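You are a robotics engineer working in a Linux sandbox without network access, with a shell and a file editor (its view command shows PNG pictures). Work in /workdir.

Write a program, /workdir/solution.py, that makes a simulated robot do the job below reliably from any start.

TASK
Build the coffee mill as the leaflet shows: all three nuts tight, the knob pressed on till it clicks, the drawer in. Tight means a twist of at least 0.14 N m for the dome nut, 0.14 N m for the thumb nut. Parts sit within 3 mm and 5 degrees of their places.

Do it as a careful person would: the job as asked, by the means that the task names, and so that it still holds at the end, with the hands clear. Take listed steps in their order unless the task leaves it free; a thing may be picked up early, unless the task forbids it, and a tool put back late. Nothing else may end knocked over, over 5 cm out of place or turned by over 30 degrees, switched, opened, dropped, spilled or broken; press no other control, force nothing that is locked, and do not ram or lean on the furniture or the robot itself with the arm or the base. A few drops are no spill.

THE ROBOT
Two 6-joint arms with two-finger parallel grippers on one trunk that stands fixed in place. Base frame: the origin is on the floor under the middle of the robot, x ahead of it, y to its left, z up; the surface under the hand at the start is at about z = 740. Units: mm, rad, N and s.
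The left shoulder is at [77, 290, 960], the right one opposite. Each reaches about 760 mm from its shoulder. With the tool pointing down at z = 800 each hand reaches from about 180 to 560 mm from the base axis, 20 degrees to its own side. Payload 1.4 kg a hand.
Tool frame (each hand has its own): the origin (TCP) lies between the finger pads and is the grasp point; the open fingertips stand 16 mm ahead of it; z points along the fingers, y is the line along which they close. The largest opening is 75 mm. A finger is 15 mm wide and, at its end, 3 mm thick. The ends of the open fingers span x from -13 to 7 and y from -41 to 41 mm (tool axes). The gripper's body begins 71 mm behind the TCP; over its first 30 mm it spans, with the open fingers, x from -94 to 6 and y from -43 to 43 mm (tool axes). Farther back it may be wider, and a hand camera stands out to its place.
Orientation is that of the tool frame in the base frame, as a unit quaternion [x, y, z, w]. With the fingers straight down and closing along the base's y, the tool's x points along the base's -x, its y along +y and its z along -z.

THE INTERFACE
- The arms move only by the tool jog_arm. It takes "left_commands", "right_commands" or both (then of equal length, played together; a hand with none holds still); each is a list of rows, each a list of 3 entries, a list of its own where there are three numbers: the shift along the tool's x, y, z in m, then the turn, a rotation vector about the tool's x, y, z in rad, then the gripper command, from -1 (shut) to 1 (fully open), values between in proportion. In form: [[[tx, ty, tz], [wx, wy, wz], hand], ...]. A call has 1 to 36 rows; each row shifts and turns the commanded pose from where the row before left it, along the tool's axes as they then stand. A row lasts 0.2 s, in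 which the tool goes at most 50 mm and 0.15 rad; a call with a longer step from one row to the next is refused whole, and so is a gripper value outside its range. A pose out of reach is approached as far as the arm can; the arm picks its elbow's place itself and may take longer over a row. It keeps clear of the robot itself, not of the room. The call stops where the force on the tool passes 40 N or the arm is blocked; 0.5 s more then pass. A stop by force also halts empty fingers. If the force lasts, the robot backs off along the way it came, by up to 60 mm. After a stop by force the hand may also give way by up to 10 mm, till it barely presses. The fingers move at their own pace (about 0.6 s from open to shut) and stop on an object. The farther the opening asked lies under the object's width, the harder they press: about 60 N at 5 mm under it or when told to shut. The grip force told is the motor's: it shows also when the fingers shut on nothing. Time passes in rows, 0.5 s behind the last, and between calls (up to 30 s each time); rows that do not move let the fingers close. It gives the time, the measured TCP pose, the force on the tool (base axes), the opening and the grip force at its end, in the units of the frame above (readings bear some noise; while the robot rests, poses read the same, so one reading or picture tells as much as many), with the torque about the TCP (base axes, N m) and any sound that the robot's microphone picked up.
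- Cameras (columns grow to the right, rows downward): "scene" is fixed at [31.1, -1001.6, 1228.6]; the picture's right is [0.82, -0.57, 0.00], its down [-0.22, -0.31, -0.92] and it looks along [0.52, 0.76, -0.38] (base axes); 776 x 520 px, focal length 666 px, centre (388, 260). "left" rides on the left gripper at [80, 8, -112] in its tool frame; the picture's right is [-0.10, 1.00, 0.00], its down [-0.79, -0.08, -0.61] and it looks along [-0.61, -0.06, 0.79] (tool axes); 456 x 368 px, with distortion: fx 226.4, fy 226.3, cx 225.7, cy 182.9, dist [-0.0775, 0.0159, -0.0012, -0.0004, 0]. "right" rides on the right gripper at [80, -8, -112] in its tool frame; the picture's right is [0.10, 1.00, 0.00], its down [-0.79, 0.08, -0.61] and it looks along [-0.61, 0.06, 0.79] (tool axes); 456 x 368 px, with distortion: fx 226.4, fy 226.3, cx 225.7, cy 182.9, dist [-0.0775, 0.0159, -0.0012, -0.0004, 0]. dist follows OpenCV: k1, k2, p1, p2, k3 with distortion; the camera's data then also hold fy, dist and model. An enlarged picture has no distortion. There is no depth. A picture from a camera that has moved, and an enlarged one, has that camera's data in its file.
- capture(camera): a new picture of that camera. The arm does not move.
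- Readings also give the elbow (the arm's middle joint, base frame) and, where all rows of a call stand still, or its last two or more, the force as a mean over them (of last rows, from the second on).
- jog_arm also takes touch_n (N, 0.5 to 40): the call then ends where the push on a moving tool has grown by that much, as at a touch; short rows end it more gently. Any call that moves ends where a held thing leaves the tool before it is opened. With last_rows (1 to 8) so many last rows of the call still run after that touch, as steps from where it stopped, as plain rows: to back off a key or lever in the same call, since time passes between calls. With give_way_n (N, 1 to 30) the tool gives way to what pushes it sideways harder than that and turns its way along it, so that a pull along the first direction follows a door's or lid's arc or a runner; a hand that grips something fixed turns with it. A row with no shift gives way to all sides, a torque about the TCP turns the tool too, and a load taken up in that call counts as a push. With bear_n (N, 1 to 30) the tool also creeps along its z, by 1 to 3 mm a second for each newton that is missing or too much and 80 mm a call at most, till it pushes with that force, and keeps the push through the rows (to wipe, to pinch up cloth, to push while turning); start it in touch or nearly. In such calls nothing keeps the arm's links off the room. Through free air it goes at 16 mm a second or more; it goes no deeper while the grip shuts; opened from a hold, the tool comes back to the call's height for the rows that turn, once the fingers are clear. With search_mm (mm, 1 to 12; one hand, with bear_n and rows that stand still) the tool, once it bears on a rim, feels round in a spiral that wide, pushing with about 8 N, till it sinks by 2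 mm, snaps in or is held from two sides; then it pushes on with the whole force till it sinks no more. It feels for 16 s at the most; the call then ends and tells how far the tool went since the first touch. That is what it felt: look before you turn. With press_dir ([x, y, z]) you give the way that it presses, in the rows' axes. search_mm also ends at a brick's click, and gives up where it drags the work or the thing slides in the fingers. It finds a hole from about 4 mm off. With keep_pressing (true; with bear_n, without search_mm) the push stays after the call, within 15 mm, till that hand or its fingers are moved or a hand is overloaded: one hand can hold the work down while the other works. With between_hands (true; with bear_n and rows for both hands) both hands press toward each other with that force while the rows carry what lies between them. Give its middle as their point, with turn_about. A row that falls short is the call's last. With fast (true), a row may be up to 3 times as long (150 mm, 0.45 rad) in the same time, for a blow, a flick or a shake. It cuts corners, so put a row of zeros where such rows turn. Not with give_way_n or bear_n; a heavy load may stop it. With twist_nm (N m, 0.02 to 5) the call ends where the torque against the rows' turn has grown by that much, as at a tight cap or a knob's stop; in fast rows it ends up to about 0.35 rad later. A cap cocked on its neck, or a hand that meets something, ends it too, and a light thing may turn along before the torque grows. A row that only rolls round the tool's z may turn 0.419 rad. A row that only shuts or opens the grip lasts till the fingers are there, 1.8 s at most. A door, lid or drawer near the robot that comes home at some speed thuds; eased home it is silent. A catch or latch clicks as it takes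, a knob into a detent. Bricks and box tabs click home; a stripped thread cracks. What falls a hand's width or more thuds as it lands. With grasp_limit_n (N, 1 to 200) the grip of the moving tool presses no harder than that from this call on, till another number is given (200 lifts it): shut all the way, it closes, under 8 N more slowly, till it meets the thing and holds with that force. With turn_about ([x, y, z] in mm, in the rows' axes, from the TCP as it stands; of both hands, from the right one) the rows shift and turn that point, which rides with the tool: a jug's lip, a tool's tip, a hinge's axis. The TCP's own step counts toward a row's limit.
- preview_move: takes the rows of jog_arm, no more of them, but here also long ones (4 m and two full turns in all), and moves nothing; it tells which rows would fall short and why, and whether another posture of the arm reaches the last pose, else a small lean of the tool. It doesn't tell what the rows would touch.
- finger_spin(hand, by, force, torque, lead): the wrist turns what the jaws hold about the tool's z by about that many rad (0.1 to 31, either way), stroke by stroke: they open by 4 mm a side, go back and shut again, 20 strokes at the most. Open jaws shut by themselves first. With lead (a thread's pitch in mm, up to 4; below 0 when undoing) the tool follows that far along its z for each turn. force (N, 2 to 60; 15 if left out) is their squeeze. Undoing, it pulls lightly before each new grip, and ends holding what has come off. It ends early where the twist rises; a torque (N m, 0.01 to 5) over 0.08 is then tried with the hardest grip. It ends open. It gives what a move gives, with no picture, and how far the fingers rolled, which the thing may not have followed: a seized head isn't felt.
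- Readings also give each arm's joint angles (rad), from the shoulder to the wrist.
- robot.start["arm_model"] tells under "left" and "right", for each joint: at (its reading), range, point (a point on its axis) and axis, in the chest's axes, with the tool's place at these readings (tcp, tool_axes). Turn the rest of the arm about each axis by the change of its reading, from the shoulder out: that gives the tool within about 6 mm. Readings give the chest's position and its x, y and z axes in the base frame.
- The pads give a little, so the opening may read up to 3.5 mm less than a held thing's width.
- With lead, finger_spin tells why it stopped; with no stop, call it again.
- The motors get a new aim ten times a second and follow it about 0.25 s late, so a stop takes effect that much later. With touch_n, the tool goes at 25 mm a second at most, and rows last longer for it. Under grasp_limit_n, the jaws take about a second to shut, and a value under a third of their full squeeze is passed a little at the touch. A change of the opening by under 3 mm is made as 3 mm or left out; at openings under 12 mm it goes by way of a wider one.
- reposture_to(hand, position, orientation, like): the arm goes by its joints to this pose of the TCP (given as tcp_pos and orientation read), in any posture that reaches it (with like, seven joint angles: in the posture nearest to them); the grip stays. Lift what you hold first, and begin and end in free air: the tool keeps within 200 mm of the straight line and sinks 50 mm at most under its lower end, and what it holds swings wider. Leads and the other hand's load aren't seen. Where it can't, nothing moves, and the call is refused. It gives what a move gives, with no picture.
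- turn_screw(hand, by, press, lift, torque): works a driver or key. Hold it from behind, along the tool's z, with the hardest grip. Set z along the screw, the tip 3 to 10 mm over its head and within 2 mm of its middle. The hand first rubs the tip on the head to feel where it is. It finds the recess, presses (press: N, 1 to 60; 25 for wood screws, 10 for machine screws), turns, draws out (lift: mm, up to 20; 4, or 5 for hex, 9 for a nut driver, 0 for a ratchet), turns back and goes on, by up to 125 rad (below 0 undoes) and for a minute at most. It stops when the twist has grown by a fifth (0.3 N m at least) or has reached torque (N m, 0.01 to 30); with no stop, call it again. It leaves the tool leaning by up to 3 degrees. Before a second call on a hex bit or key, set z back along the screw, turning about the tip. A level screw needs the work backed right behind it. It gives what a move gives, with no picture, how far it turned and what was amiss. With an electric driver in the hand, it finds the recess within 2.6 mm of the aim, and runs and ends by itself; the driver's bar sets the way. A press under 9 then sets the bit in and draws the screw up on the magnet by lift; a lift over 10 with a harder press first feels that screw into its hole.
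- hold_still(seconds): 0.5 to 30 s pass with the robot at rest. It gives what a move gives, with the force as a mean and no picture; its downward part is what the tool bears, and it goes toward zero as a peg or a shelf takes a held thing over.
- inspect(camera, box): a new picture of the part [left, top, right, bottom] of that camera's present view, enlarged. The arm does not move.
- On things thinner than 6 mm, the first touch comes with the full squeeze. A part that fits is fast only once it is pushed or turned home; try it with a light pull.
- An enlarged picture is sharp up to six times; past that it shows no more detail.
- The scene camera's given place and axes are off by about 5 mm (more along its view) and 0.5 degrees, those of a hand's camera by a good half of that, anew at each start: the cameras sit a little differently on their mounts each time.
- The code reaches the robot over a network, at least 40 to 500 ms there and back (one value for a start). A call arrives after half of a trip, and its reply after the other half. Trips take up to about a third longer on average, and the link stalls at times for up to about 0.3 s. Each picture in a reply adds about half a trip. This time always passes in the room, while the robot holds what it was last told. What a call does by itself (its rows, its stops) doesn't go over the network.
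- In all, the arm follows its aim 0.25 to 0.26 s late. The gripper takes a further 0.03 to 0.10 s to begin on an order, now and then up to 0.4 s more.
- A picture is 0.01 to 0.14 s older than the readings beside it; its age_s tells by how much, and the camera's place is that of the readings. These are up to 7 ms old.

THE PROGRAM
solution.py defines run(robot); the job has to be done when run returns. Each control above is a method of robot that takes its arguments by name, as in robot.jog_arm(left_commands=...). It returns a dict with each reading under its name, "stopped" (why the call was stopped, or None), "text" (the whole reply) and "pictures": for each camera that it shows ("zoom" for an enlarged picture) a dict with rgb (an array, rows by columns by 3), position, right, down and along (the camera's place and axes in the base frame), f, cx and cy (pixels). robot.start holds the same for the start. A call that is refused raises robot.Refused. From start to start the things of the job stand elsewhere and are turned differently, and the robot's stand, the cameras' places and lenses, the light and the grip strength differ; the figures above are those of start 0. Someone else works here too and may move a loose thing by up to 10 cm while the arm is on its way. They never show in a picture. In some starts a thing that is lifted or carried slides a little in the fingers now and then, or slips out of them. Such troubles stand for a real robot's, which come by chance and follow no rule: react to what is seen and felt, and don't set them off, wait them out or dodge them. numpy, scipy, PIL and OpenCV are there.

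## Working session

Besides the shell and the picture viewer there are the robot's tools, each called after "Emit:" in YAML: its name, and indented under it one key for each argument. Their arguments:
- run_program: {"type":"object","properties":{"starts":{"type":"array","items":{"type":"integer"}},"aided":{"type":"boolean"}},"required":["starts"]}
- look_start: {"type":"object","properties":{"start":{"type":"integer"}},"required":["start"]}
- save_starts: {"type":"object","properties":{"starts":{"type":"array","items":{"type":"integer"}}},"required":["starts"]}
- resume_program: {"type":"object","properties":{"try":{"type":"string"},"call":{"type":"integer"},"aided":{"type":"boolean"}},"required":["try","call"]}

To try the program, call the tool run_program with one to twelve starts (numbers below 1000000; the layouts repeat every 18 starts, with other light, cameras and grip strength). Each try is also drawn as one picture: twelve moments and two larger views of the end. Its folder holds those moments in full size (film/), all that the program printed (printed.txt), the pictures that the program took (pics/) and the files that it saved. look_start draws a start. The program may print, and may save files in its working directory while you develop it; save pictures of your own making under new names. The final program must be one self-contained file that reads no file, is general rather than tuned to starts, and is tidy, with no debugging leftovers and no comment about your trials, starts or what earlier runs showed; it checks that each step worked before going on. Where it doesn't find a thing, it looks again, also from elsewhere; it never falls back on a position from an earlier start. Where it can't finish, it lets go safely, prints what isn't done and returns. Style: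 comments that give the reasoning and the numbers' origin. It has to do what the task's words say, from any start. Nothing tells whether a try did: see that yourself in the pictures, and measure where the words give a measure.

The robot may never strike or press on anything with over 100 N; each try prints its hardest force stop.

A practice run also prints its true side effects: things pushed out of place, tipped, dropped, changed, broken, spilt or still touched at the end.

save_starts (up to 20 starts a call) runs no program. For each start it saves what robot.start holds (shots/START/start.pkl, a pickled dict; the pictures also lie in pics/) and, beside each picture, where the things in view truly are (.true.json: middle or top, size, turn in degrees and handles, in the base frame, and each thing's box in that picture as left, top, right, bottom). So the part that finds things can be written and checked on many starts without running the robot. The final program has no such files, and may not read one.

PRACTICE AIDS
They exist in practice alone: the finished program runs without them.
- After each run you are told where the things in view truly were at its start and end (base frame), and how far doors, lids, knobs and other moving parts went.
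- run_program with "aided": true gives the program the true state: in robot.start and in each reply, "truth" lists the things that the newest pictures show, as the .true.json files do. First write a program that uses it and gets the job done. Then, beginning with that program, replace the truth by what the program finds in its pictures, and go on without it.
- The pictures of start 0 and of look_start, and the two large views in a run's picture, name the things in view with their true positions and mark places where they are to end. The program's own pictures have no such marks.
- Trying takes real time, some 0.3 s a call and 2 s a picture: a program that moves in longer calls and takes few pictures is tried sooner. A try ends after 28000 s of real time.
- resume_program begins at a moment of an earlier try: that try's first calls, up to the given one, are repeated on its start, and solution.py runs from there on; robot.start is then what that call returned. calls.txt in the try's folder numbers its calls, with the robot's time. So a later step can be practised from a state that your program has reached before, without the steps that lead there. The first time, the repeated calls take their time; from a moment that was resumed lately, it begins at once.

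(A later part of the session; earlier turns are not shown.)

```bash
cd /workdir; cat src/30_arm.py src/40_eyes.py
```

```text
# ---------------------------------------------------------------------------------------------
# The arms
# ---------------------------------------------------------------------------------------------

class Chain:
    """An arm's kinematics as the robot tells them: a turning base, three joints that bend in one
    plane, a wrist that swings sideways, and the roll."""

    JOINTS = [0, 1, 3, 4, 5, 6]     # the third of the seven listed joints is locked

    def __init__(self, start, side):
        model = start["arm_model"][side]
        chest = np.array(start["chest position"])
        self.zero = np.array(model["at"])[self.JOINTS]
        self.low, self.high = np.array(model["range"])[self.JOINTS].T
        self.pivots = np.array(model["point"])[self.JOINTS] + chest
        self.axes = unit(np.array(model["axis"])[self.JOINTS])
        self.tool = pose(model["tcp"] + chest,
                         Rotation.from_matrix(np.transpose(model["tool_axes"])).as_matrix())
        self.twists = np.zeros((6, 4, 4))
        self.twists[:, :3, :3] = np.cross(np.eye(3), self.axes[:, None])
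        self.twists[:, :3, 3] = np.cross(self.pivots, self.axes)
        self.base = self.pivots[0]
        self.sense = np.sign(self.axes[0, 2])       # which way the base joint counts
        along = np.linalg.lstsq(np.c_[self.axes[5], -self.axes[4]],
                                self.pivots[4] - self.pivots[5], rcond=None)[0][0]
        self.wrist = apply(inv(self.tool), self.pivots[5] + along * self.axes[5])  # last two meet
        self.shoulder = np.array([norm((self.pivots[1] - self.base)[:2]), self.pivots[1, 2]])
        self.lengths = norm(np.diff([*self.pivots[1:4], apply(self.tool, self.wrist)], axis=0))
        self.origin = np.zeros(6)
        self.origin = self.zero - self.solve(self.tool)

    def links(self, q):
        """How the base and each link have moved (7 poses), for one set of angles or an array."""
        angles = (q - self.zero)[..., None, None]
        steps = (np.eye(4) + np.sin(angles) * self.twists
                 + (1 - np.cos(angles)) * (self.twists @ self.twists))
        links = [np.broadcast_to(np.eye(4), steps[..., 0, :, :].shape)]
        for j in range(6):
            links.append(links[-1] @ steps[..., j, :, :])
        return np.stack(links, -3)

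    def frames(self, q):
        """The tool's pose, and each joint's axis and pivot."""
        links = self.links(q)
        R, t = links[..., :6, :3, :3], links[..., :6, :3, 3]
        return (links[..., 6, :, :] @ self.tool, np.einsum("...ij,...j->...i", R, self.axes),
                np.einsum("...ij,...j->...i", R, self.pivots) + t)

    def forward(self, q):
        return self.links(q)[..., 6, :, :] @ self.tool

    def jacobian(self, q):
        T, axes, pivots = self.frames(q)
        return lever(axes, pivots, T[:3, 3])

    def solve(self, T):
        """Joint angles, elbow up, for a pose or an array of poses; NaN where out of reach."""
        wrist = T[..., :3, :3] @ self.wrist + T[..., :3, 3]
        flat = wrist[..., :2] - self.base[:2]
        yaw = np.arctan2(flat[..., 1], flat[..., 0])
        out = np.stack([np.cos(yaw), np.sin(yaw), 0 * yaw], -1)
        left = np.cross(EZ, out)
        x, z = T[..., :3, 0], T[..., :3, 2]
        lean = np.arctan2(np.sum(z * out, -1), -z[..., 2])
        swing = np.arcsin(np.clip(np.sum(z * left, -1), -1, 1))
        back = -out * np.cos(lean)[..., None] - EZ * np.sin(lean)[..., None]
        roll = np.arctan2(np.sum(np.cross(back, x) * z, -1), np.sum(back * x, -1))
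        upper, fore, last = self.lengths
        r = norm(flat) - self.shoulder[0] - last * np.sin(lean)
        h = wrist[..., 2] - self.shoulder[1] + last * np.cos(lean)
        span = np.hypot(r, h)
        with np.errstate(invalid="ignore"):
            bend = np.arccos((span ** 2 - upper ** 2 - fore ** 2) / (2 * upper * fore))
        stoop = np.arctan2(r, h) - np.arctan2(fore * np.sin(bend), upper + fore * np.cos(bend))
        return self.origin + np.stack([self.sense * yaw, stoop, bend, np.pi - lean - stoop - bend,
                                       -self.sense * swing, self.sense * roll], -1)

    def margin(self, q):
        """How far the joints are from their stops. With the elbow within 0.38 rad of straight, the
        hand wanders by centimetres from its readings, so that counts as a stop."""
        room = np.minimum(q - self.low, self.high - q)
        room[..., 2] = np.minimum(room[..., 2], q[..., 2] - self.origin[2] - 0.38)
        room[..., 1] = np.minimum(room[..., 1], q[..., 1] + 0.65)      # or the hand meets the shoulder
        return np.nan_to_num(room.min(-1), nan=-1.0)


class Drift:
    """Learns how the hand's true pose differs from its readings: a Gaussian process over joint
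    offsets, sag, backlash and a crooked base, with a smooth rest. The sizes of these terms were
    measured with the hand cameras."""

    OFFSETS = np.array([0.003, 0.01, 0.003, 0.04, 0.03, 0.04])      # rad
    SAG = np.array([0, 0.0016, 0, 0.025, 0.026, 0])                 # rad per N m of a 1 kg hand
    BACKLASH = np.array([0.0023, 0.0008, 0, 0.0002, 0.0003, 0.0012])
    REST = np.diag(np.square([0.35] * 3 + [0.001] * 3))
    NOISE = np.diag(np.square([0.2] * 3 + [0.0007] * 3))

    def __init__(self, chain):
        self.chain = chain
        self.samples = []
        self.weights = None

    def features(self, q, slack):
        """The usual error of the tool's pose, and its change for one sigma of each unknown."""
        T, axes, pivots = self.chain.frames(q)
        tcp = T[:3, 3]
        J = lever(axes, pivots, tcp)
        torques = np.sum(axes * np.cross(apply(T, (-40, 0, -120)) - pivots, -9.81e-3 * EZ), -1)
        usual = torques * self.SAG - slack * self.BACKLASH
        return J @ usual, np.hstack([
            J * self.OFFSETS, J * torques * self.SAG / 3, J * slack * (self.BACKLASH / 4 + 0.0003),
            np.eye(6)[:, :3] * [10, 2.5, 2.5], lever(np.eye(3), pivots[0], tcp) * [0.004, 0.017, 0.008],
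            lever(T[:3, :3].T, tcp, tcp) * 0.004, np.vstack([T[:3, :3], np.zeros((3, 3))]) * 0.4])

    def nearness(self, a, b):
        return np.exp(-np.sum((a[:, None] - b[None]) ** 2, -1) / (2 * 0.35 ** 2))

    def covariance(self, qs, features):
        stacked = np.vstack(features)
        return (stacked @ stacked.T + np.kron(self.nearness(qs, qs), self.REST)
                + np.kron(np.eye(len(qs)), self.NOISE))

    def learn(self, q, slack, error, covariance):
        usual, features = self.features(q, slack)
        self.samples.append((q, features, error - usual, covariance))
        if len(self.samples) > 50:          # keep the wide-ranging first ones and the latest
            del self.samples[12]
        qs, features, errors, covariances = zip(*self.samples)
        self.qs = np.array(qs)
        gains = np.linalg.solve(self.covariance(self.qs, features) + block_diag(*covariances),
                                np.concatenate(errors))
        self.weights = np.vstack(features).T @ gains
        self.rests = gains.reshape(-1, 6) @ self.REST

    def error(self, q, slack):
        usual, features = self.features(q, slack)
        if self.weights is None:
            return usual
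        return usual + features @ self.weights + self.nearness(q[None], self.qs)[0] @ self.rests


class Arm:
    """One arm, moved to true poses in spite of its soft joints.

    Each joint sticks until its command is a friction band ahead of it. So commands are led by that
    band in the direction each joint has to go. The robot takes only relative rows, so the command
    it holds is tracked here, and corrected, like the band, by how far the joints really went.
    The joints' figures were measured by moving them to and fro, with and without a load."""

    BAND = np.array([0.006, 0.021, 0.017, 0.014, 0.015, 0.017])     # rad, typical lag of each joint
    SCATTER = np.array([0.003, 0.006, 0.006, 0.004, 0.003, 0.004])  # rad, from stick and slip
    STIFFNESS = np.array([80, 80, 70, 10, 10, 10]) * 1000.0         # N mm per rad
    PULSE = np.array([1.0, 1.0, 1.0, 1.7, 1.7, 1.7])    # extra height of a pulse for each rad to go
    OPEN = 75.0
    load_point = np.zeros(3)        # where the load acts, in the tool's frame

    def __init__(self, robot, side):
        self.robot, self.side = robot, side
        self.chain = Chain(robot.start, side)
        self.drift = Drift(self.chain)
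        self.slack = np.zeros(6)        # the side each joint's backlash is on, -1 to 1
        self.opening = self.OPEN        # as commanded, in mm
        self.read(robot.start)
        self.command = self.q.copy()
        self.lift = np.zeros(6)         # what is added to the command to bear the load
        self.band = self.BAND.copy()
        self.breakaway = 1.2 * np.c_[self.BAND, self.BAND]          # backwards, forwards
        self.doubt = np.array([np.diag([b / 2, b / 6]) ** 2 for b in self.BAND])    # command, band
        self.mount = inv(self.told) @ View(robot.start["pictures"][side]).given     # of the camera
        self.bias = np.zeros(6)         # what the last picture adds to the drift, here and now
        self.held = None                # the thing in the fingers
        self.hold = None                # its pose in the tool's frame
        self.load = 0.0                 # N that the arm bears, or below 0 presses down with

    def read(self, reply):
        def value(name):
            return reply[f"{self.side}_{name}"]

        self.reply = reply
        self.q = np.array(value("joint angles"))[Chain.JOINTS]
        told = pose(value("tcp_pos"), Rotation.from_quat(value("orientation")).as_matrix())
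        # Angles and pose are both rounded, so each counts by the size of its steps.
        scale = 1 / np.array([0.15] * 3 + [0.002] * 3)
        self.q += np.linalg.lstsq(
            np.vstack([self.chain.jacobian(self.q) * scale[:, None], np.eye(6) / 0.002]),
            np.r_[change_between(self.chain.forward(self.q), told) * scale, np.zeros(6)], None)[0]
        self.told = self.chain.forward(self.q)
        self.width = value("grip_width")
        self.force, self.torque = np.array(value("wrist_force")), np.array(value("wrist_torque"))

    @property
    def T(self):
        """The tool's true pose."""
        return self.true_pose(self.q)

    def true_pose(self, q):
        return nudged(self.chain.forward(q), self.drift.error(q, self.slack) + self.bias)

    def angles(self, T, margin=0.02):
        """The joint readings at which the tool truly stands at T."""
        q = self.chain.solve(T)
        if np.isnan(q).any():
            q = self.chain.solve(shifted(T, 15 * unit(self.chain.pivots[1] - T[:3, 3])))
        for _ in range(3):
            if np.isnan(q).any():
                break
            q = q + np.linalg.solve(self.chain.jacobian(q), change_between(self.true_pose(q), T))
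        if self.chain.margin(q) < margin:
            raise Trouble(f"a pose is out of the {self.side} arm's reach")
        return q

    def reaches(self, T):
        """Whether the tool truly gets to T, with something to spare for a correction."""
        try:
            self.angles(T, 0.06)
        except Trouble:
            return False
        return True

    def levers(self, q, point):
        """How a point of the tool, given in its frame, moves with each joint (3 x 6)."""
        T, axes, pivots = self.chain.frames(q)
        return lever(axes, pivots, apply(T, point))[:3]

    def lift_at(self, q):
        return self.load * self.levers(q, self.load_point)[2] / self.STIFFNESS

    def lost_track(self):
        """After a stop the command is only known to be nearby."""
        self.command, self.lift = self.q.copy(), np.zeros(6)
        self.doubt[:, 0, 0] = (1.5 * self.BAND) ** 2
        self.doubt[:, 0, 1] = self.doubt[:, 1, 0] = 0

    def rows(self, commands, pace):
        """Rows through the joint commands, split where a step would be over the limits."""
        q = self.command + self.lift
        rows, at = [], self.chain.forward(q)
        grip = float(np.clip(2 * self.opening / self.OPEN - 1, -1, 1))
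        for goal in commands:
            whole = inv(at) @ self.chain.forward(goal)
            count = int(max(norm(whole[:3, 3]) / 45, norm(rotvec(whole[:3, :3])) / 0.135) / pace) + 1
            for part in np.linspace(q, goal, count + 1)[1:]:
                to = self.chain.forward(part)
                step = inv(at) @ to
                rows.append([(step[:3, 3] / 1000).tolist(), rotvec(step[:3, :3]).tolist(), grip])
                at = to
            q = goal
        return rows

    def play(self, commands, free=True, **options):
        """Command the joints through a list of angles; gives why the robot stopped, or None.

        With free, the arm touches nothing, so its lag tells of the command and the band."""
        lifts = np.array([self.lift_at(q) for q in commands])
        commands = np.clip(commands + lifts, self.chain.low + 0.002, self.chain.high - 0.002) - lifts
        rows, start = self.rows(commands + lifts, 3 if options.get("fast") else 1), self.q
        for first in range(0, len(rows), 36):
            self.read(self.robot.jog_arm(**{f"{self.side}_commands": rows[first:first + 36]},
                                         **options))
            if self.reply["stopped"]:
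                break
        expected, way = start, np.zeros(6)
        for command in commands:
            step = np.clip(expected, command - self.band, command + self.band) - expected
            expected, way = expected + step, np.where(step != 0, np.sign(step), way)
        moved = self.q - start
        far = np.abs(commands - start).max(0) > 2.5 * self.band + 0.01
        self.slack = np.where(far, way, np.clip(self.slack + moved / 0.0015, -1, 1))
        self.lift = lifts[-1]
        if self.reply["stopped"] or "out of reach" in self.reply["text"]:
            self.lost_track()
            return self.reply["stopped"] or "out of reach"
        self.doubt[:, 0, 0] += (0.002 * np.abs(commands[-1] - self.command).max()) ** 2 + 0.0004 ** 2
        self.command = commands[-1].copy()
        if free:
            self.learn_lag(commands, expected, way, moved)
        return None

    def learn_lag(self, commands, expected, way, moved):
        """A Kalman filter for each joint on its command and its band."""
        for j in range(6):
            sign = way[j] or (np.sign(moved[j]) if abs(moved[j]) > 0.003 else 0)
            if not sign:
                continue
            if not way[j]:          # it slipped although its command seemed inside the band
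                expected[j] = sign * ((sign * commands[:, j]).max() - self.band[j])
            h, P = np.array([1.0, -sign]), self.doubt[j]
            gain = P @ h / (h @ P @ h + self.SCATTER[j] ** 2)
            correction = gain * (self.q[j] - expected[j])
            self.command[j] += correction[0]
            self.band[j] = np.clip(self.band[j] + correction[1], *self.BAND[j] * np.array([0.5, 1.6]))
            self.doubt[j] = P - np.outer(gain, h @ P) + np.diag([0, (self.BAND[j] / 80) ** 2])

    def bear(self, load):
        """Take up a weight, or below 0 press down, by degrees: at once it would count as blocked."""
        for self.load in np.linspace(self.load, load, int(abs(load - self.load) / 3) + 2)[1:]:
            stopped = self.play([self.command], False)
        return stopped

    def push(self, force):
        """Press down with a force and let up again, all in one call; gives whether it clicked."""
        extra = -force * self.levers(self.q, self.load_point)[2] / self.STIFFNESS
        self.play([self.command + part * extra for part in
                   (0.2, 0.4, 0.6, 0.75, 0.9, 1, 1, 1, 1, 0.75, 0.5, 0.25, 0)], False)
        return "click" in self.reply["text"]

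    def led(self, path):
        """The commands that drag the joints along a path."""
        path = np.array(path)
        ahead = path[np.minimum(np.arange(len(path)) + 1, len(path) - 1)]
        behind = np.vstack([self.q, self.q, path])[:len(path)]
        return path + self.band * np.clip((ahead - behind) / 0.002, -1, 1)

    def follow(self, path, **options):
        """Go along a path of joint angles, one a row, then ease the joints so they don't creep."""
        commands = self.led(path)
        rest = path[-1] + 0.2 * (commands[-1] - path[-1])
        return self.play([*commands, commands[-1], commands[-1], rest], **options)

    def line_to(self, T, speed):
        """Joint angles along a straight line to T, at a speed in mm/s."""
        start = self.T
        change = change_between(start, T)
        count = int(max(norm(change[:3]), 200 * norm(change[3:])) / (0.2 * speed)) + 1
        return [self.angles(nudged(start, change * (i + 1) / count), 0.0) for i in range(count)]

    def arc_to(self, start, centre, angle, step, lead=0.0):
        """Joint angles for turning from the pose start about a vertical axis, as on a thread."""
        parts = gently(int(abs(angle) / step) + 3)
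        return [self.angles(pose(centre + EZ * lead * angle * part / (2 * np.pi), rot(EZ * angle * part))
                            @ shifted(start, -centre), 0.0) for part in parts]

    def sweep_to(self, stations, pace=1.0):
        """Joint angles through the stations, gently started and ended."""
        stations = np.array([self.q, *stations])
        fine = np.vstack([self.q] + [np.linspace(a, b, 9)[1:]
                                     for a, b in zip(stations, stations[1:])])
        poses = self.chain.forward(fine)
        changes = np.array([change_between(a, b) for a, b in zip(poses, poses[1:])])
        # In rows, at a little under the 50 mm and 0.15 rad that a row may take.
        cost = np.r_[0, np.cumsum(np.maximum(norm(changes[:, :3]) / 42,
                                             norm(changes[:, 3:]) / 0.125) + 1e-6)] / pace
        at = gently(int(cost[-1]) + 3) * cost[-1]
        return np.transpose([np.interp(at, cost, column) for column in fine.T])

    def nudge(self, steps):
        """Move joints by a few mrad. Pulled steadily, a joint breaks loose with a jump of about
        10 mrad; a short pulse past its breakaway lag moves it less."""
        way = np.sign(steps) * (np.abs(steps) > 0.0008)
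        index, start = (np.arange(6), (way > 0).astype(int)), self.q
        peak = start + way * (self.breakaway[index] + self.PULSE * np.abs(steps))
        self.play([np.where(way, peak, self.command), np.where(way, start + steps, self.command)], False)
        short = way * (steps - (self.q - start))
        stuck = short > 0.7 * np.abs(steps)
        self.breakaway[index] += np.where(stuck, 0.003, np.clip(0.6 * self.PULSE * short, -0.005, 0.003))
        self.breakaway = np.clip(self.breakaway, 0.3 * self.BAND[:, None], 2.5 * self.BAND[:, None])

    def steps_to(self, point, target):
        """The steps of shoulder and wrist that take a point of the tool to a target nearby."""
        steps, joints = np.zeros(6), [1, 3, 4]
        steps[joints] = np.linalg.solve(self.levers(self.q, point)[:, joints],
                                        target - apply(self.T, point))
        return steps

    def inch(self, T, point, turn):
        """One nudge towards T: with all joints if the tool is askew by about turn, else with three."""
        askew = norm(change_between(self.T, T)[3:]) > 0.85 * turn
        self.nudge(self.angles(T) - self.q if askew else self.steps_to(point, apply(T, point)))

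    def settle(self, T, within=1.2, point=(0, 0, 0), turn=0.018, tries=8):
        """Bring the tool to T, until the given point of it is within so many mm."""
        for _ in range(tries):
            miss = norm(apply(T, point) - apply(self.T, point))
            if miss < within and norm(change_between(self.T, T)[3:]) < turn:
                return True
            if miss > 6:
                self.follow([self.angles(T)])
            else:
                self.inch(T, point, turn)
        return False

    def creep(self, T, point, turn=0.025):
        """Lower the tool to T in small steps that keep the given point of it in line."""
        lowest, stuck = np.inf, 0
        for _ in range(40):
            miss = apply(self.T, point) - apply(T, point)
            if miss[2] < 0.5:
                return True
            if miss[2] < lowest - 0.3:
                lowest, stuck, breakaway = miss[2], 0, self.breakaway.copy()
            if stuck == 5:
                break
            down = np.interp(norm(miss[:2]), [0.4, 1.2], [2.0, 0.7]) + 0.4 * stuck
            self.inch(shifted(T, max(miss[2] - down, 0) * EZ), point, turn)
            stuck += 1
        self.breakaway = breakaway          # it wasn't friction that held the joints
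        return False


# ---------------------------------------------------------------------------------------------
# Looking
# ---------------------------------------------------------------------------------------------

class Eyes:
    """Takes pictures and puts them into the table's frame."""

    def __init__(self, robot):
        self.robot = robot
        self.map = TableMap()
        self.scene = View(robot.start["pictures"]["scene"])

    def enlarged(self, camera, wide, points, margin=0.0, most=6.0):
        """An enlarged picture round the points, from a camera that hasn't moved since wide."""
        pixels = wide.project(np.reshape(points, (-1, 3)))
        middle = (pixels.min(0) + pixels.max(0)) / 2
        size = np.ptp(pixels, axis=0) + 2 * margin * wide.scale_at(np.mean(points, 0))
        half = wide.size * np.clip((size / wide.size).max(), 1 / most, 1) / 2
        middle = np.clip(middle, half, wide.size - half)
        box = [int(round(v)) for v in (*(middle - half), *(middle + half))]
        view = View(self.robot.inspect(camera=camera, box=box)["pictures"]["zoom"])
        view.T = wide.T @ inv(wide.given) @ view.given
        if wide.blind.any():
            grid = np.stack(np.meshgrid(*(np.arange(0, n + 3, 4) for n in view.size)), -1)
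            covered = sample(wide.blind.astype(np.float32),
                             wide.project(view.eye + 100 * view.rays(grid)))
            view.blind = cv2.warpAffine(covered, np.array([[4.0, 0, 0], [0, 4.0, 0]]),
                                        tuple(map(int, view.size))) > 0.5
        return view

    def scene_tiles(self):
        """Enlarged pictures of all of the table that the scene camera sees."""
        area = self.map.coarse[12:100:2, 12:-12:2].reshape(-1, 3)
        pixels = self.scene.project(area)
        inside = self.scene.shows(pixels, 0)
        area, pixels = area[inside], pixels[inside]
        cell = np.floor(3 * (pixels - pixels.min(0)) / (np.ptp(pixels, axis=0) + 1)) @ [1, 3]
        return [self.enlarged("scene", self.scene, area[cell == k], 25, 3.5)
                for k in range(9) if np.sum(cell == k) > 20]

    def capture(self, arm):
        view = View(self.robot.capture(camera=arm.side)["pictures"][arm.side])
        self.place(view, arm, arm.T)
        return view

    @staticmethod
    def place(view, arm, tool):
        view.T = tool @ arm.mount
        covered = gripper(round(arm.width)).draw(np.zeros(view.blind.shape, np.uint8), tool, view)
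        view.blind = cv2.dilate(covered, np.ones((3, 3), np.uint8)) > 0

    def look(self, arm):
        """A picture from the hand, which also refreshes the knowledge of the hand's true pose."""
        view = self.capture(arm)
        covariance = self.map.locate(view, 6)
        if covariance is None:
            covariance = self.map.locate(view, 25)
        view.located = covariance is not None
        if view.located:
            if arm.held is None:    # a load bends the arm, and that must not be learnt
                self.teach(arm, view, arm.q, arm.slack, covariance)
            arm.bias = arm.bias + change_between(arm.T, view.T @ inv(arm.mount))
        return view

    @staticmethod
    def teach(arm, view, q, slack, covariance):
        tool = view.T @ inv(arm.mount)
        carry = np.hstack([np.eye(6)[:, :3], lever(np.eye(3), view.eye, tool[:3, 3])])
        arm.drift.learn(q, slack, change_between(arm.chain.forward(q), tool),
                        carry @ covariance @ carry.T)

    def find_mount(self, arm):
        """Measure where the camera sits on the hand, by where it sees the open fingers."""
        wide = self.capture(arm)
        wide.T, wide.blind[:] = arm.mount, False
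        view = self.enlarged(arm.side, wide, [[0, 45, 10], [0, -45, 10]], 10)
        T, borne = fit(fingertips(arm.width), np.eye(4), [view], 3 * np.eye(6)[:, :3], 9)
        if borne > 0.75:
            arm.mount = inv(T) @ arm.mount
        return borne > 0.75

    def calibrate(self, tiles, shots):
        """Find the true poses of the scene camera and of the shots (arm, view, angles, slack).

        Every two pictures must agree on the table's grain. That leaves the shift, turn and scale
        of the whole open, and these follow from the arms' readings."""
        views = [self.scene] + [view for _, view, _, _ in shots]
        mounts = [np.eye(4)] + [arm.mount for arm, *_ in shots]
        guesses = [view.T @ inv(mount) for view, mount in zip(views, mounts)]
        doubts = [np.diag(np.square([6.0] * 3 + [0.009] * 3))]     # of the scene camera, as told
        for arm, group in groupby(shots, lambda shot: shot[0]):
            _, _, qs, slacks = zip(*group)
            doubts.append(arm.drift.covariance(
                np.array(qs), [arm.drift.features(*state)[1] for state in zip(qs, slacks)]))
        prior = np.linalg.inv(block_diag(*doubts))
        errors = np.zeros((len(views), 6))

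        def camera(k, change=0):
            return nudged(guesses[k], errors[k] + change) @ mounts[k]

        for search in (60, 8):
            grains = [self.map.blend(tiles)] + [self.map.grain_of(view)[0] for view in views[1:]]
            pairs = []
            for i, j in combinations(range(len(views)), 2):
                in_j, in_i = self.map.match(grains[j], grains[i], search)
                if len(in_i) >= 8:
                    pairs.append((i, j, views[i].project(in_i), views[j].project(in_j)))
            for tolerance in np.geomspace(search, search / 14, 5):
                H, pull = prior.copy(), prior @ errors.ravel()
                for i, j, in_i, in_j in pairs:
                    miss, J = slopes(lambda d: views[j].project(
                        views[i].on_level(in_i, T=camera(i, d[:6])), camera(j, d[6:])) - in_j,
                        np.tile(POSE_STEPS, 2))
                    index = np.r_[6 * i:6 * i + 6, 6 * j:6 * j + 6]
                    square, side = normal_equations(miss, J, tolerance)
                    H[np.ix_(index, index)] += square
                    pull[index] += side
                errors -= np.linalg.solve(H, pull).reshape(-1, 6)
            for k, view in enumerate(views):
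                view.T = camera(k)
            for tile in tiles:
                tile.T = self.scene.T @ inv(self.scene.given) @ tile.given
        self.map.survey(tiles + views[1:])
        for arm, view, q, slack in shots:
            covariance = self.map.locate(view, 4)
            if covariance is not None:
                self.teach(arm, view, q, slack, covariance)
```

```bash
cd /workdir; cat src/50_plan.py src/60_hands.py
```

```text
# ---------------------------------------------------------------------------------------------
# Things, grasps, and room to move
# ---------------------------------------------------------------------------------------------

class Thing:
    seat = None                     # its pose on the box, once it is fitted

    def __init__(self, name, T):
        self.name, self.T = name, T

    @property
    def shape(self):
        return SHAPES[self.name]

    @property
    def middle(self):
        return apply(self.T, self.shape.middle)


LYING = {"spindle": np.radians(95), "knob": np.radians(76)}     # these come to rest on their sides
ALIKE = {"box": 1, "hopper": 2, "crank": 1, "drawer": 1}        # turns that look the same; else round
WEIGHT = {"box": 7.5, "hopper": 2.5, "ring burr": 1.4, "spindle": 0.9, "lid": 1.0, "drawer": 0.8,
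          "crank": 0.6, "setting ring": 0.45, "thumb nut": 0.3, "dome nut": 0.35}   # N, as the arm feels them


@lru_cache(maxsize=None)
def resting(name):
    """A part's pose at rest on the plane z = 0, with its middle over the origin."""
    shape, R = SHAPES[name], rot(EX * LYING.get(name, 0.0))
    lowest = (shape.corners @ R.T)[:, 2].min() if name in LYING else 0.0
    return pose([*-(R @ shape.middle)[:2], -lowest], R)


def turns(count):
    return np.array([pose(R=rot(EZ * 2 * np.pi * k / count)) for k in range(count)])


class Grasp:
    """A hold on a resting part, round the vertical through a point of the part.

    The fingers reach down to the height low, and lean towards the heading (in degrees)."""

    def __init__(self, name, point, low, towards, lean, width, spare=9.0, cost=0.0, fitted=False):
        rest, towards, lean = np.eye(4) if fitted else resting(name), np.radians(towards), np.radians(lean)
        R = hand_axes(towards, lean)
        # This point of the pads has the most pad round it; the finger's corner lies deeper.
        pad = np.array([2 * np.sin(lean), 0, TIP - 3])
        deeper = (6 - abs(pad[0])) * abs(np.sin(lean)) + 3 * np.cos(lean)
        self.T = inv(rest) @ pose([*apply(rest, point)[:2], low + deeper] - R @ pad, R)
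        self.name, self.width, self.cost = name, width, cost
        self.opening = min(round(width + 2 * spare), Arm.OPEN)


def round_grasps(name, low, width, leans=(0, 15, 30, 40, 47), spare=9.0):
    return [Grasp(name, (0, 0, 0), low, 0, lean, width, spare, abs(lean) / 30) for lean in leans]


AXIS = (0, 0, 0)
GRASPS = {
    # One finger in the hole and one outside: the box is too wide for the jaws.
    "box": [Grasp("box", 46.5 * heading(np.radians(side)), TOP - 9, side + way, lean, 53.7,
                  cost=lean / 45)
            for side in (0, 90, 180, 270) for way in (90, -90) for lean in (0, 15, 30, 40, 48)],
    # Slanting towards the lower end, so that the hand slants from above once the part is upright.
    "spindle": [Grasp("spindle", (0, 0, 98), 1.5, towards, lean, 9.8, cost=abs(lean - 42) / 30)
                for towards, leans in ((90, (0, 20, 35, 45)), (-90, (0, 20, 35, 45))) for lean in leans],
    "knob": [Grasp("knob", (0, 0, 28), 7, towards, lean, 30, cost=abs(lean - 42) / 30)
             for towards, leans in ((-90, (0, 20, 35, 45)), (90, (0, 20, 35, 45))) for lean in leans],
    "ring burr": round_grasps("ring burr", 26.5, 39.2, (-15, 0, 20, 35, 45)),
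    "hopper": [Grasp("hopper", AXIS, 49, towards, lean, 20.2, cost=lean / 45)
               for towards in range(0, 180, 30) for lean in (0, 15, 30, 45, 55, 62)],
    "thumb nut": round_grasps("thumb nut", 3, 21.5, spare=7),
    "lid": round_grasps("lid", 5, 31),
    "sleeve": round_grasps("sleeve", 2, 17.8),
    "setting ring": round_grasps("setting ring", 1.5, 34),
    "dome nut": round_grasps("dome nut", 2, 21.5, spare=7),
    "crank": [Grasp("crank", (30, 0, 0), 1.2, towards, lean, 12, cost=lean / 45)
              for towards in (0, 180) for lean in (0, 15, 30, 45)],
    "drawer": [Grasp("drawer", point, low, towards + way, lean, width, 7, cost=lean / 45)
               for point, low, towards, width in [((0, -4, 0), 30.5, 0, 8), ((46, 45, 0), 20, 90, 4),
                                                  ((-46, 45, 0), 20, 90, 4), ((0, 114, 0), 20, 0, 4)]
               for way in (0, 180) for lean in (0, 15, 30, 45)],
}


class Bench:
    """What stands on the table, and where the hands can go between it."""

    ROOMY = 10.0                    # mm; more room than this makes nothing safer

    def __init__(self, arms):
        self.arms = arms
        self.things = []

    def named(self, name):
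        return [thing for thing in self.things if thing.name == name]

    def room(self, shape, T, but=()):
        return min([shape.gap(T, thing.shape, thing.T) for thing in self.things if thing not in but]
                   + [TRUNK.gap(np.eye(4), shape, T)])

    def solids(self, but=(), looking=None, whole=True):
        """The things and the hands, but for the one that is looking, as (shape, pose)."""
        return ([(thing.shape, thing.T) for thing in self.things if thing not in but]
                + [(gripper(round(arm.width), whole), arm.T) for arm in self.arms if arm is not looking])

    def headroom(self, arm, tools):
        """The least room round a hand and its load at each pose, also over the table."""
        others = self.solids([arm.held], arm)
        for tool in tools:
            bodies = [(gripper(round(arm.opening), True), tool)]
            if arm.held:
                bodies.append((arm.held.shape, tool @ arm.hold))
            yield min(min(apply(T, shape.knots)[:, 2].min() - TABLE, TRUNK.gap(np.eye(4), shape, T),
                          *(shape.gap(T, *other) for other in others)) for shape, T in bodies)

    def route(self, arm, goal):
        """Joint stations to the goal. Raising the shoulder lifts the hand over what is in the way."""
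        least = min(17 + 2 * arm.load, *self.headroom(arm, map(arm.true_pose, (arm.q, goal)))) - 2
        for lifts in sorted(product((0, 0.15, 0.3, 0.5, 0.75), repeat=2), key=sum):
            stations = [arm.q - np.eye(6)[1] * lifts[0], goal - np.eye(6)[1] * lifts[1], goal]
            tools = map(arm.true_pose, arm.sweep_to(stations, 0.6))
            if all(room >= least for room in self.headroom(arm, tools)):
                return stations
        raise Trouble(f"the {arm.side} hand finds no free way")

    def holds(self, arm, thing, places, grasps, approach):
        """For each grasp that works on the thing at one of the places: its cost and that place.

        The hand has to reach the part there, and also after the shift approach."""
        tools = places[None] @ np.array([grasp.T for grasp in grasps])[:, None]
        before = tools + (pose(approach) - np.eye(4))
        margins = np.minimum(*(arm.chain.margin(arm.chain.solve(T)) for T in (tools, before)))
        # The readings are off by a few degrees, so the joints need that much to spare.
        costs = np.where(margins > 0.07, 0.1 / np.clip(margins, 0.07, 0.35), np.inf)
        costs += 0.1 * np.abs(np.nan_to_num(arm.chain.solve(tools)[..., 5]))
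        found = {}
        for grasp, row, poses in zip(grasps, costs, tools):
            hand = gripper(grasp.opening, True)
            best = (np.inf, None)
            for k in np.argsort(row):
                if row[k] >= best[0]:
                    break
                corners = apply(poses[k], hand.knots)[:, 2] - TABLE
                if corners.min() < -1 or corners[hand.knots[:, 2] < -40].min() < 6:
                    continue
                room = min(self.room(hand, shifted(poses[k], part * approach), [thing])
                           for part in (0, 0.3))
                if room > 1.5 and arm.reaches(poses[k]) and arm.reaches(shifted(poses[k], approach)):
                    cost = row[k] + max(self.ROOMY / room - 1, 0) / 2
                    best = min(best, (cost, places[k]), key=lambda entry: entry[0])
            if best[1] is not None:
                found[grasp] = best
        return found


# ---------------------------------------------------------------------------------------------
# Handling things
# ---------------------------------------------------------------------------------------------

PARK = np.array([-1.3, 0.1, 1.6, 1.4, 1.57, 0])     # an arm swung out to its side
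SURVEY = np.array([(-0.8, 0.05, 1.7, 1.45, 1.57, 0.2), (-0.6, 0.65, 1.1, 1.25, 1.45, 0.6),
                   (0, 0.75, 0.95, 1.25, 1.7, -0.5), (0.45, 0.7, 1.0, 1.25, 1.57, 0.2),
                   (0.9, 0.25, 1.6, 1.4, 1.4, 0.4), (0.3, 0.0, 1.75, 1.45, 1.7, -0.6),
                   (0.1, 0.4, 1.4, 1.35, 1.57, 1.4)])
STANDING = np.diag([6, 6, 0, 0, 0, 0.08])[:, [0, 1, 5]]     # how a thing on the table may be off


class Hands:
    """Both arms, with the eyes that guide them."""

    HOVER = 40 * EZ                 # over a grasp, where the hand stops to look
    SWEEP = 135.0                   # mm round the TCP that a turning hand needs, and some to spare
    ELBOW_ROOM = 50.0               # mm beside the box, for the hand to take a thing there

    def __init__(self, robot):
        self.robot = robot
        self.site = None                # where the mill is built
        self.left, self.right = self.arms = [Arm(robot, side) for side in ("left", "right")]
        self.eyes = Eyes(robot)
        self.bench = Bench(self.arms)

    def survey(self):
        """Look over the table from many places; gives the pictures."""
        for arm in self.arms:
            arm.follow(arm.sweep_to([PARK]))
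        self.eyes.scene = View(self.robot.capture(camera="scene")["pictures"]["scene"])
        tiles, shots = self.eyes.scene_tiles(), []
        for arm in self.arms:
            found = False
            for q in SURVEY:
                arm.follow(arm.sweep_to([q]))
                found = found or self.eyes.find_mount(arm)
                shots.append((arm, self.eyes.capture(arm), arm.q, arm.slack))
            arm.follow(arm.sweep_to([PARK]))
        for arm, view, q, slack in shots:
            self.eyes.place(view, arm, nudged(arm.chain.forward(q), arm.drift.error(q, slack)))
        self.eyes.calibrate(tiles, shots)
        return tiles + [view for _, view, _, _ in shots]

    # Moving

    def travel(self, arm, q):
        stopped = arm.follow(arm.sweep_to(self.bench.route(arm, q), 0.6 if arm.load > 3 else 1))
        self.carry(arm)
        if stopped:
            raise Trouble(f"the {arm.side} arm was stopped on its way ({stopped})")

    def go(self, arm, T):
        for other in self.arms:
            if other is not arm and other.held is None:
                self.park(other)
        arm.bias = np.zeros(6)
        self.travel(arm, arm.angles(T))

    def park(self, arm):
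        if abs(arm.q[0] - PARK[0]) > 0.1:
            arm.bias = np.zeros(6)
            self.travel(arm, PARK)

    def slide(self, arm, T, speed=60, **options):
        stopped = arm.follow(arm.line_to(T, speed), **options)
        self.carry(arm)
        return stopped

    def rise(self, arm, height):
        """Straight up as far as the arm gets, and on from there with the shoulder alone."""
        start = arm.T
        part = next((part for part in (1, 0.7, 0.4) if arm.reaches(shifted(start, part * height * EZ))), 0)
        if part:
            self.slide(arm, shifted(start, part * height * EZ), free=arm.held is None)
        if part < 1:
            rest = (1 - part) * height / arm.levers(arm.q, (0, 0, 0))[2, 1]
            arm.follow(arm.sweep_to([arm.q + np.eye(6)[1] * rest], 0.4))
            self.carry(arm)

    def carry(self, arm):
        if arm.held:
            arm.held.T = arm.T @ arm.hold

    def grip(self, arm, opening, **options):
        arm.opening = opening
        arm.play([arm.command] * 3, False, **options)

    # Seeing

    def close_up(self, arm, wide, points):
        return self.eyes.enlarged(arm.side, wide, points, 8)

    def refit(self, thing, views, freedom, reach, part_of=None, starts=None):
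        """Correct a thing's pose by the views; gives the share of its outline that they bear out."""
        blockers = [(shape, T) for shape, T in self.bench.solids([thing, part_of], whole=False)
                    if shape.distance(T, thing.middle) < 200]
        T, borne = max((fit(thing.shape, start, views, freedom, reach, blockers)
                        for start in starts or [thing.T]), key=lambda result: result[1])
        self.note("refit", thing, T, borne, views, blockers)
        if borne > 0.3:
            thing.T = T
        return borne

    def note(self, *what):
        pass

    def in_hand(self, arm):
        """How a held thing may be off: the pads centre it, but it may slide and pivot between them."""
        axes = arm.T[:3, :3]
        return np.hstack([np.vstack([axes * [2, 0.4, 2], np.zeros((3, 3))]),
                          lever(axes.T, apply(arm.T, (0, 0, 11)), arm.held.T[:3, 3]) * [0.01, 0.03, 0.01]])

    def watch(self, arm, point, but):
        """Bring the other hand's camera to where it sees the point across the first one's view."""
        other, = (each for each in self.arms if each is not arm)
        other.opening = Arm.OPEN
        home = np.arctan2(*(other.chain.base - point)[1::-1])
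        first = unit((apply(arm.T, arm.mount[:3, 3]) - point)[:2])
        probes = point + block(9, 9, (-6, 10))
        solids, options = self.bench.solids(but, other), []
        for swing, slope, distance in product(np.radians(range(-60, 21, 20)), np.radians([20, 30, 40]),
                                              (270, 330, 390)):
            way = heading(home + swing)
            eye = point + distance * (way * np.cos(slope) + EZ * np.sin(slope))
            # So leaned, the camera looks straight at the point and has much table below it.
            R = hand_axes(home + swing + np.pi, np.radians(53) - slope)
            tool = pose(eye - R @ other.mount[:3, 3], R)
            aside = norm((apply(tool, gripper(Arm.OPEN).knots) - point)[:, :2]).min()
            if other.chain.margin(other.chain.solve(tool)) > 0.15 and aside > self.SWEEP:
                hidden = np.any([shape.hides(T, probes, eye) for shape, T in solids], 0).mean()
                options.append((2 * hidden + (way[:2] @ first) ** 2 + abs(swing) / 4 + slope / 2
                                + distance / 600, tool))
        for _, tool in sorted(options, key=lambda option: option[0]):
            if min(self.bench.headroom(other, [tool])) > 25:
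                other.bias = np.zeros(6)
                self.travel(other, other.angles(tool))
                return other
        return None

    # Picking up and putting down

    def options(self, thing, places, approach, arms, grasps):
        return {(arm, grasp): (cost + grasp.cost / 2, place) for arm in arms
                for grasp, (cost, place) in self.bench.holds(arm, thing, places, grasps, approach).items()}

    @staticmethod
    def best(picks, drops):
        """The cheapest grasp that serves at both ends: cost, arm, grasp, and the two places."""
        return min(((picks[key][0] + drops[key][0], *key, picks[key][1], drops[key][1])
                    for key in picks if key in drops), key=lambda way: way[0], default=None)

    def spots(self, thing):
        """Free places on the table for a thing, the handiest for the left arm first."""
        grid = self.eyes.map.coarse[::4, ::4].reshape(-1, 3)
        size = norm(apply(resting(thing.name), thing.shape.knots)[:, :2]).max()
        reach = norm((grid - self.left.chain.base)[:, :2])
        cost = np.abs(reach - 380) + 0.15 * norm(grid - thing.middle)
        cost[self.eyes.map.inside(grid) < 0.6 * size + 25] = np.inf
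        for other in self.bench.things:
            if other is not thing:
                room = other.shape.distance(other.T, grid + [0, 0, 8]) - size
                cost += np.where(room < 10, np.inf, 2 * np.maximum(45 - room, 0))
        if self.site is not None and thing.name != "box":
            cost[SHAPES["box"].distance(self.site, grid + [0, 0, 8]) < size + self.ELBOW_ROOM] = np.inf
        return grid[[k for k in np.argsort(cost) if cost[k] < np.inf]]

    def relay(self, thing, picks, drops):
        """A way to set a thing down where it can be taken in one of the grasps that drops needs."""
        alike = turns(ALIKE.get(thing.name, 24))
        plain = thing.name not in ALIKE and thing.name not in LYING
        spots = [self.site[:3, 3]] if thing.name == "box" else self.spots(thing)[:120]

        def choice(offers, places):
            found = {}
            for arm in self.arms:
                grasps = sorted((g for a, g in offers if a is arm), key=lambda g: offers[arm, g][0])
                if grasps:
                    found |= self.options(thing, places, self.HOVER, [arm], grasps[:8])
            return found

        ways = []
        for spot in spots:
            for turn in turns(1 if plain else 12):
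                places = pose(spot) @ turn @ resting(thing.name) @ alike
                first = self.best(picks, choice(picks, places))
                second = first and self.best(choice(drops, places), drops)
                if second and self.bench.room(thing.shape, places[0], [thing]) > 8:
                    ways.append((first[0] + second[0], *first[1:]))
            if len(ways) >= (3 if plain else 8):
                break
        return min(ways, key=lambda way: way[0], default=None)

    def fetch(self, thing, goals, approach, arms, grasps=None):
        """Take a thing so that one of the arms can bring it to one of the goals; gives both."""
        grasps = grasps or GRASPS[thing.name]
        for _ in range(6):
            drops = self.options(thing, goals, approach, arms, grasps)
            picks = self.options(thing, thing.T @ turns(ALIKE.get(thing.name, 24)), self.HOVER,
                                 self.arms, GRASPS[thing.name])
            way = self.best(picks, drops)
            direct = way is not None
            way = way or self.relay(thing, picks, drops)
            self.note("plan", thing, len(picks), len(drops), direct, way)
            if way is None:
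                raise Trouble(f"no grasp was found for the {thing.name}")
            _, arm, grasp, thing.T, goal = way
            if self.pick(arm, thing, grasp):
                if direct:
                    return arm, goal
                self.put_down(arm, goal)
        raise Trouble(f"the {thing.name} could not be picked up")

    def move_aside(self, thing):
        picks = self.options(thing, thing.T @ turns(ALIKE.get(thing.name, 24)), self.HOVER,
                             self.arms, GRASPS[thing.name])
        way = self.relay(thing, picks, {(self.left, g): (g.cost, None) for g in GRASPS[thing.name]})
        self.note("plan", thing, len(picks), 0, False, way)
        if way is not None:
            _, arm, grasp, thing.T, goal = way
            if self.pick(arm, thing, grasp):
                self.put_down(arm, goal)

    def take(self, arm, thing, grasp, hover=HOVER, freedom=STANDING):
        """Close the fingers on a thing; gives whether they hold it as meant."""
        arm.opening, arm.grasp = grasp.opening, grasp
        self.go(arm, shifted(thing.T @ grasp.T, hover))
        view = self.close_up(arm, self.eyes.look(arm), apply(thing.T, thing.shape.knots))
        if self.refit(thing, [view], freedom, 5) < 0.3:
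            raise Trouble(f"the {thing.name} is not where it was")
        tool = thing.T @ grasp.T
        self.slide(arm, shifted(tool, 14 * EZ))
        arm.settle(shifted(tool, 14 * EZ), 3)
        self.slide(arm, tool, 25)
        arm.settle(tool, 1.3, (0, 0, TIP))
        self.grip(arm, 0)
        self.note("shut", arm, tool)
        if abs(arm.width + 1.8 - grasp.width) > 3:
            self.grip(arm, grasp.opening)
            self.rise(arm, self.HOVER[2])
            return False
        # The fingers have pushed it to their middle.
        across = arm.T[:3, 1]
        thing.T = shifted(thing.T, across * (across @ (arm.T - tool)[:3, 3]))
        arm.held, arm.hold = thing, inv(arm.T) @ thing.T
        arm.load_point = apply(arm.hold, thing.shape.middle)
        return True

    def pick(self, arm, thing, grasp):
        if not self.take(arm, thing, grasp):
            return False
        above = shifted(arm.T, self.HOVER)
        arm.bear(WEIGHT.get(thing.name, 0.1))
        self.note("borne", arm, above)
        self.slide(arm, above, free=False)
        self.note("lifted", arm, above)
        arm.settle(above, 7, turn=0.06, tries=3)
        return True

    def check_hold(self, arm, views):
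        self.carry(arm)
        borne = self.refit(arm.held, views, self.in_hand(arm), 3)
        arm.hold = inv(arm.T) @ arm.held.T
        return borne

    def put_down(self, arm, goal):
        thing = arm.held
        self.go(arm, shifted(goal @ inv(arm.hold), self.HOVER))
        self.eyes.look(arm)
        tool = goal @ inv(arm.hold)
        self.slide(arm, shifted(tool, 8 * EZ), free=False)
        arm.settle(shifted(tool, 8 * EZ), 3)
        self.slide(arm, shifted(tool, -1 * EZ), 20, free=False)
        self.note("down", arm, tool)
        self.release(arm)
        thing.T = shifted(goal, (thing.T - goal)[:3, 3] * [1, 1, 0])
        self.rise(arm, self.HOVER[2])
        wide = self.eyes.look(arm)
        self.refit(thing, [wide], STANDING, 6)

    def release(self, arm):
        arm.bear(0)
        self.carry(arm)
        self.grip(arm, arm.grasp.opening)
        arm.held = None
```

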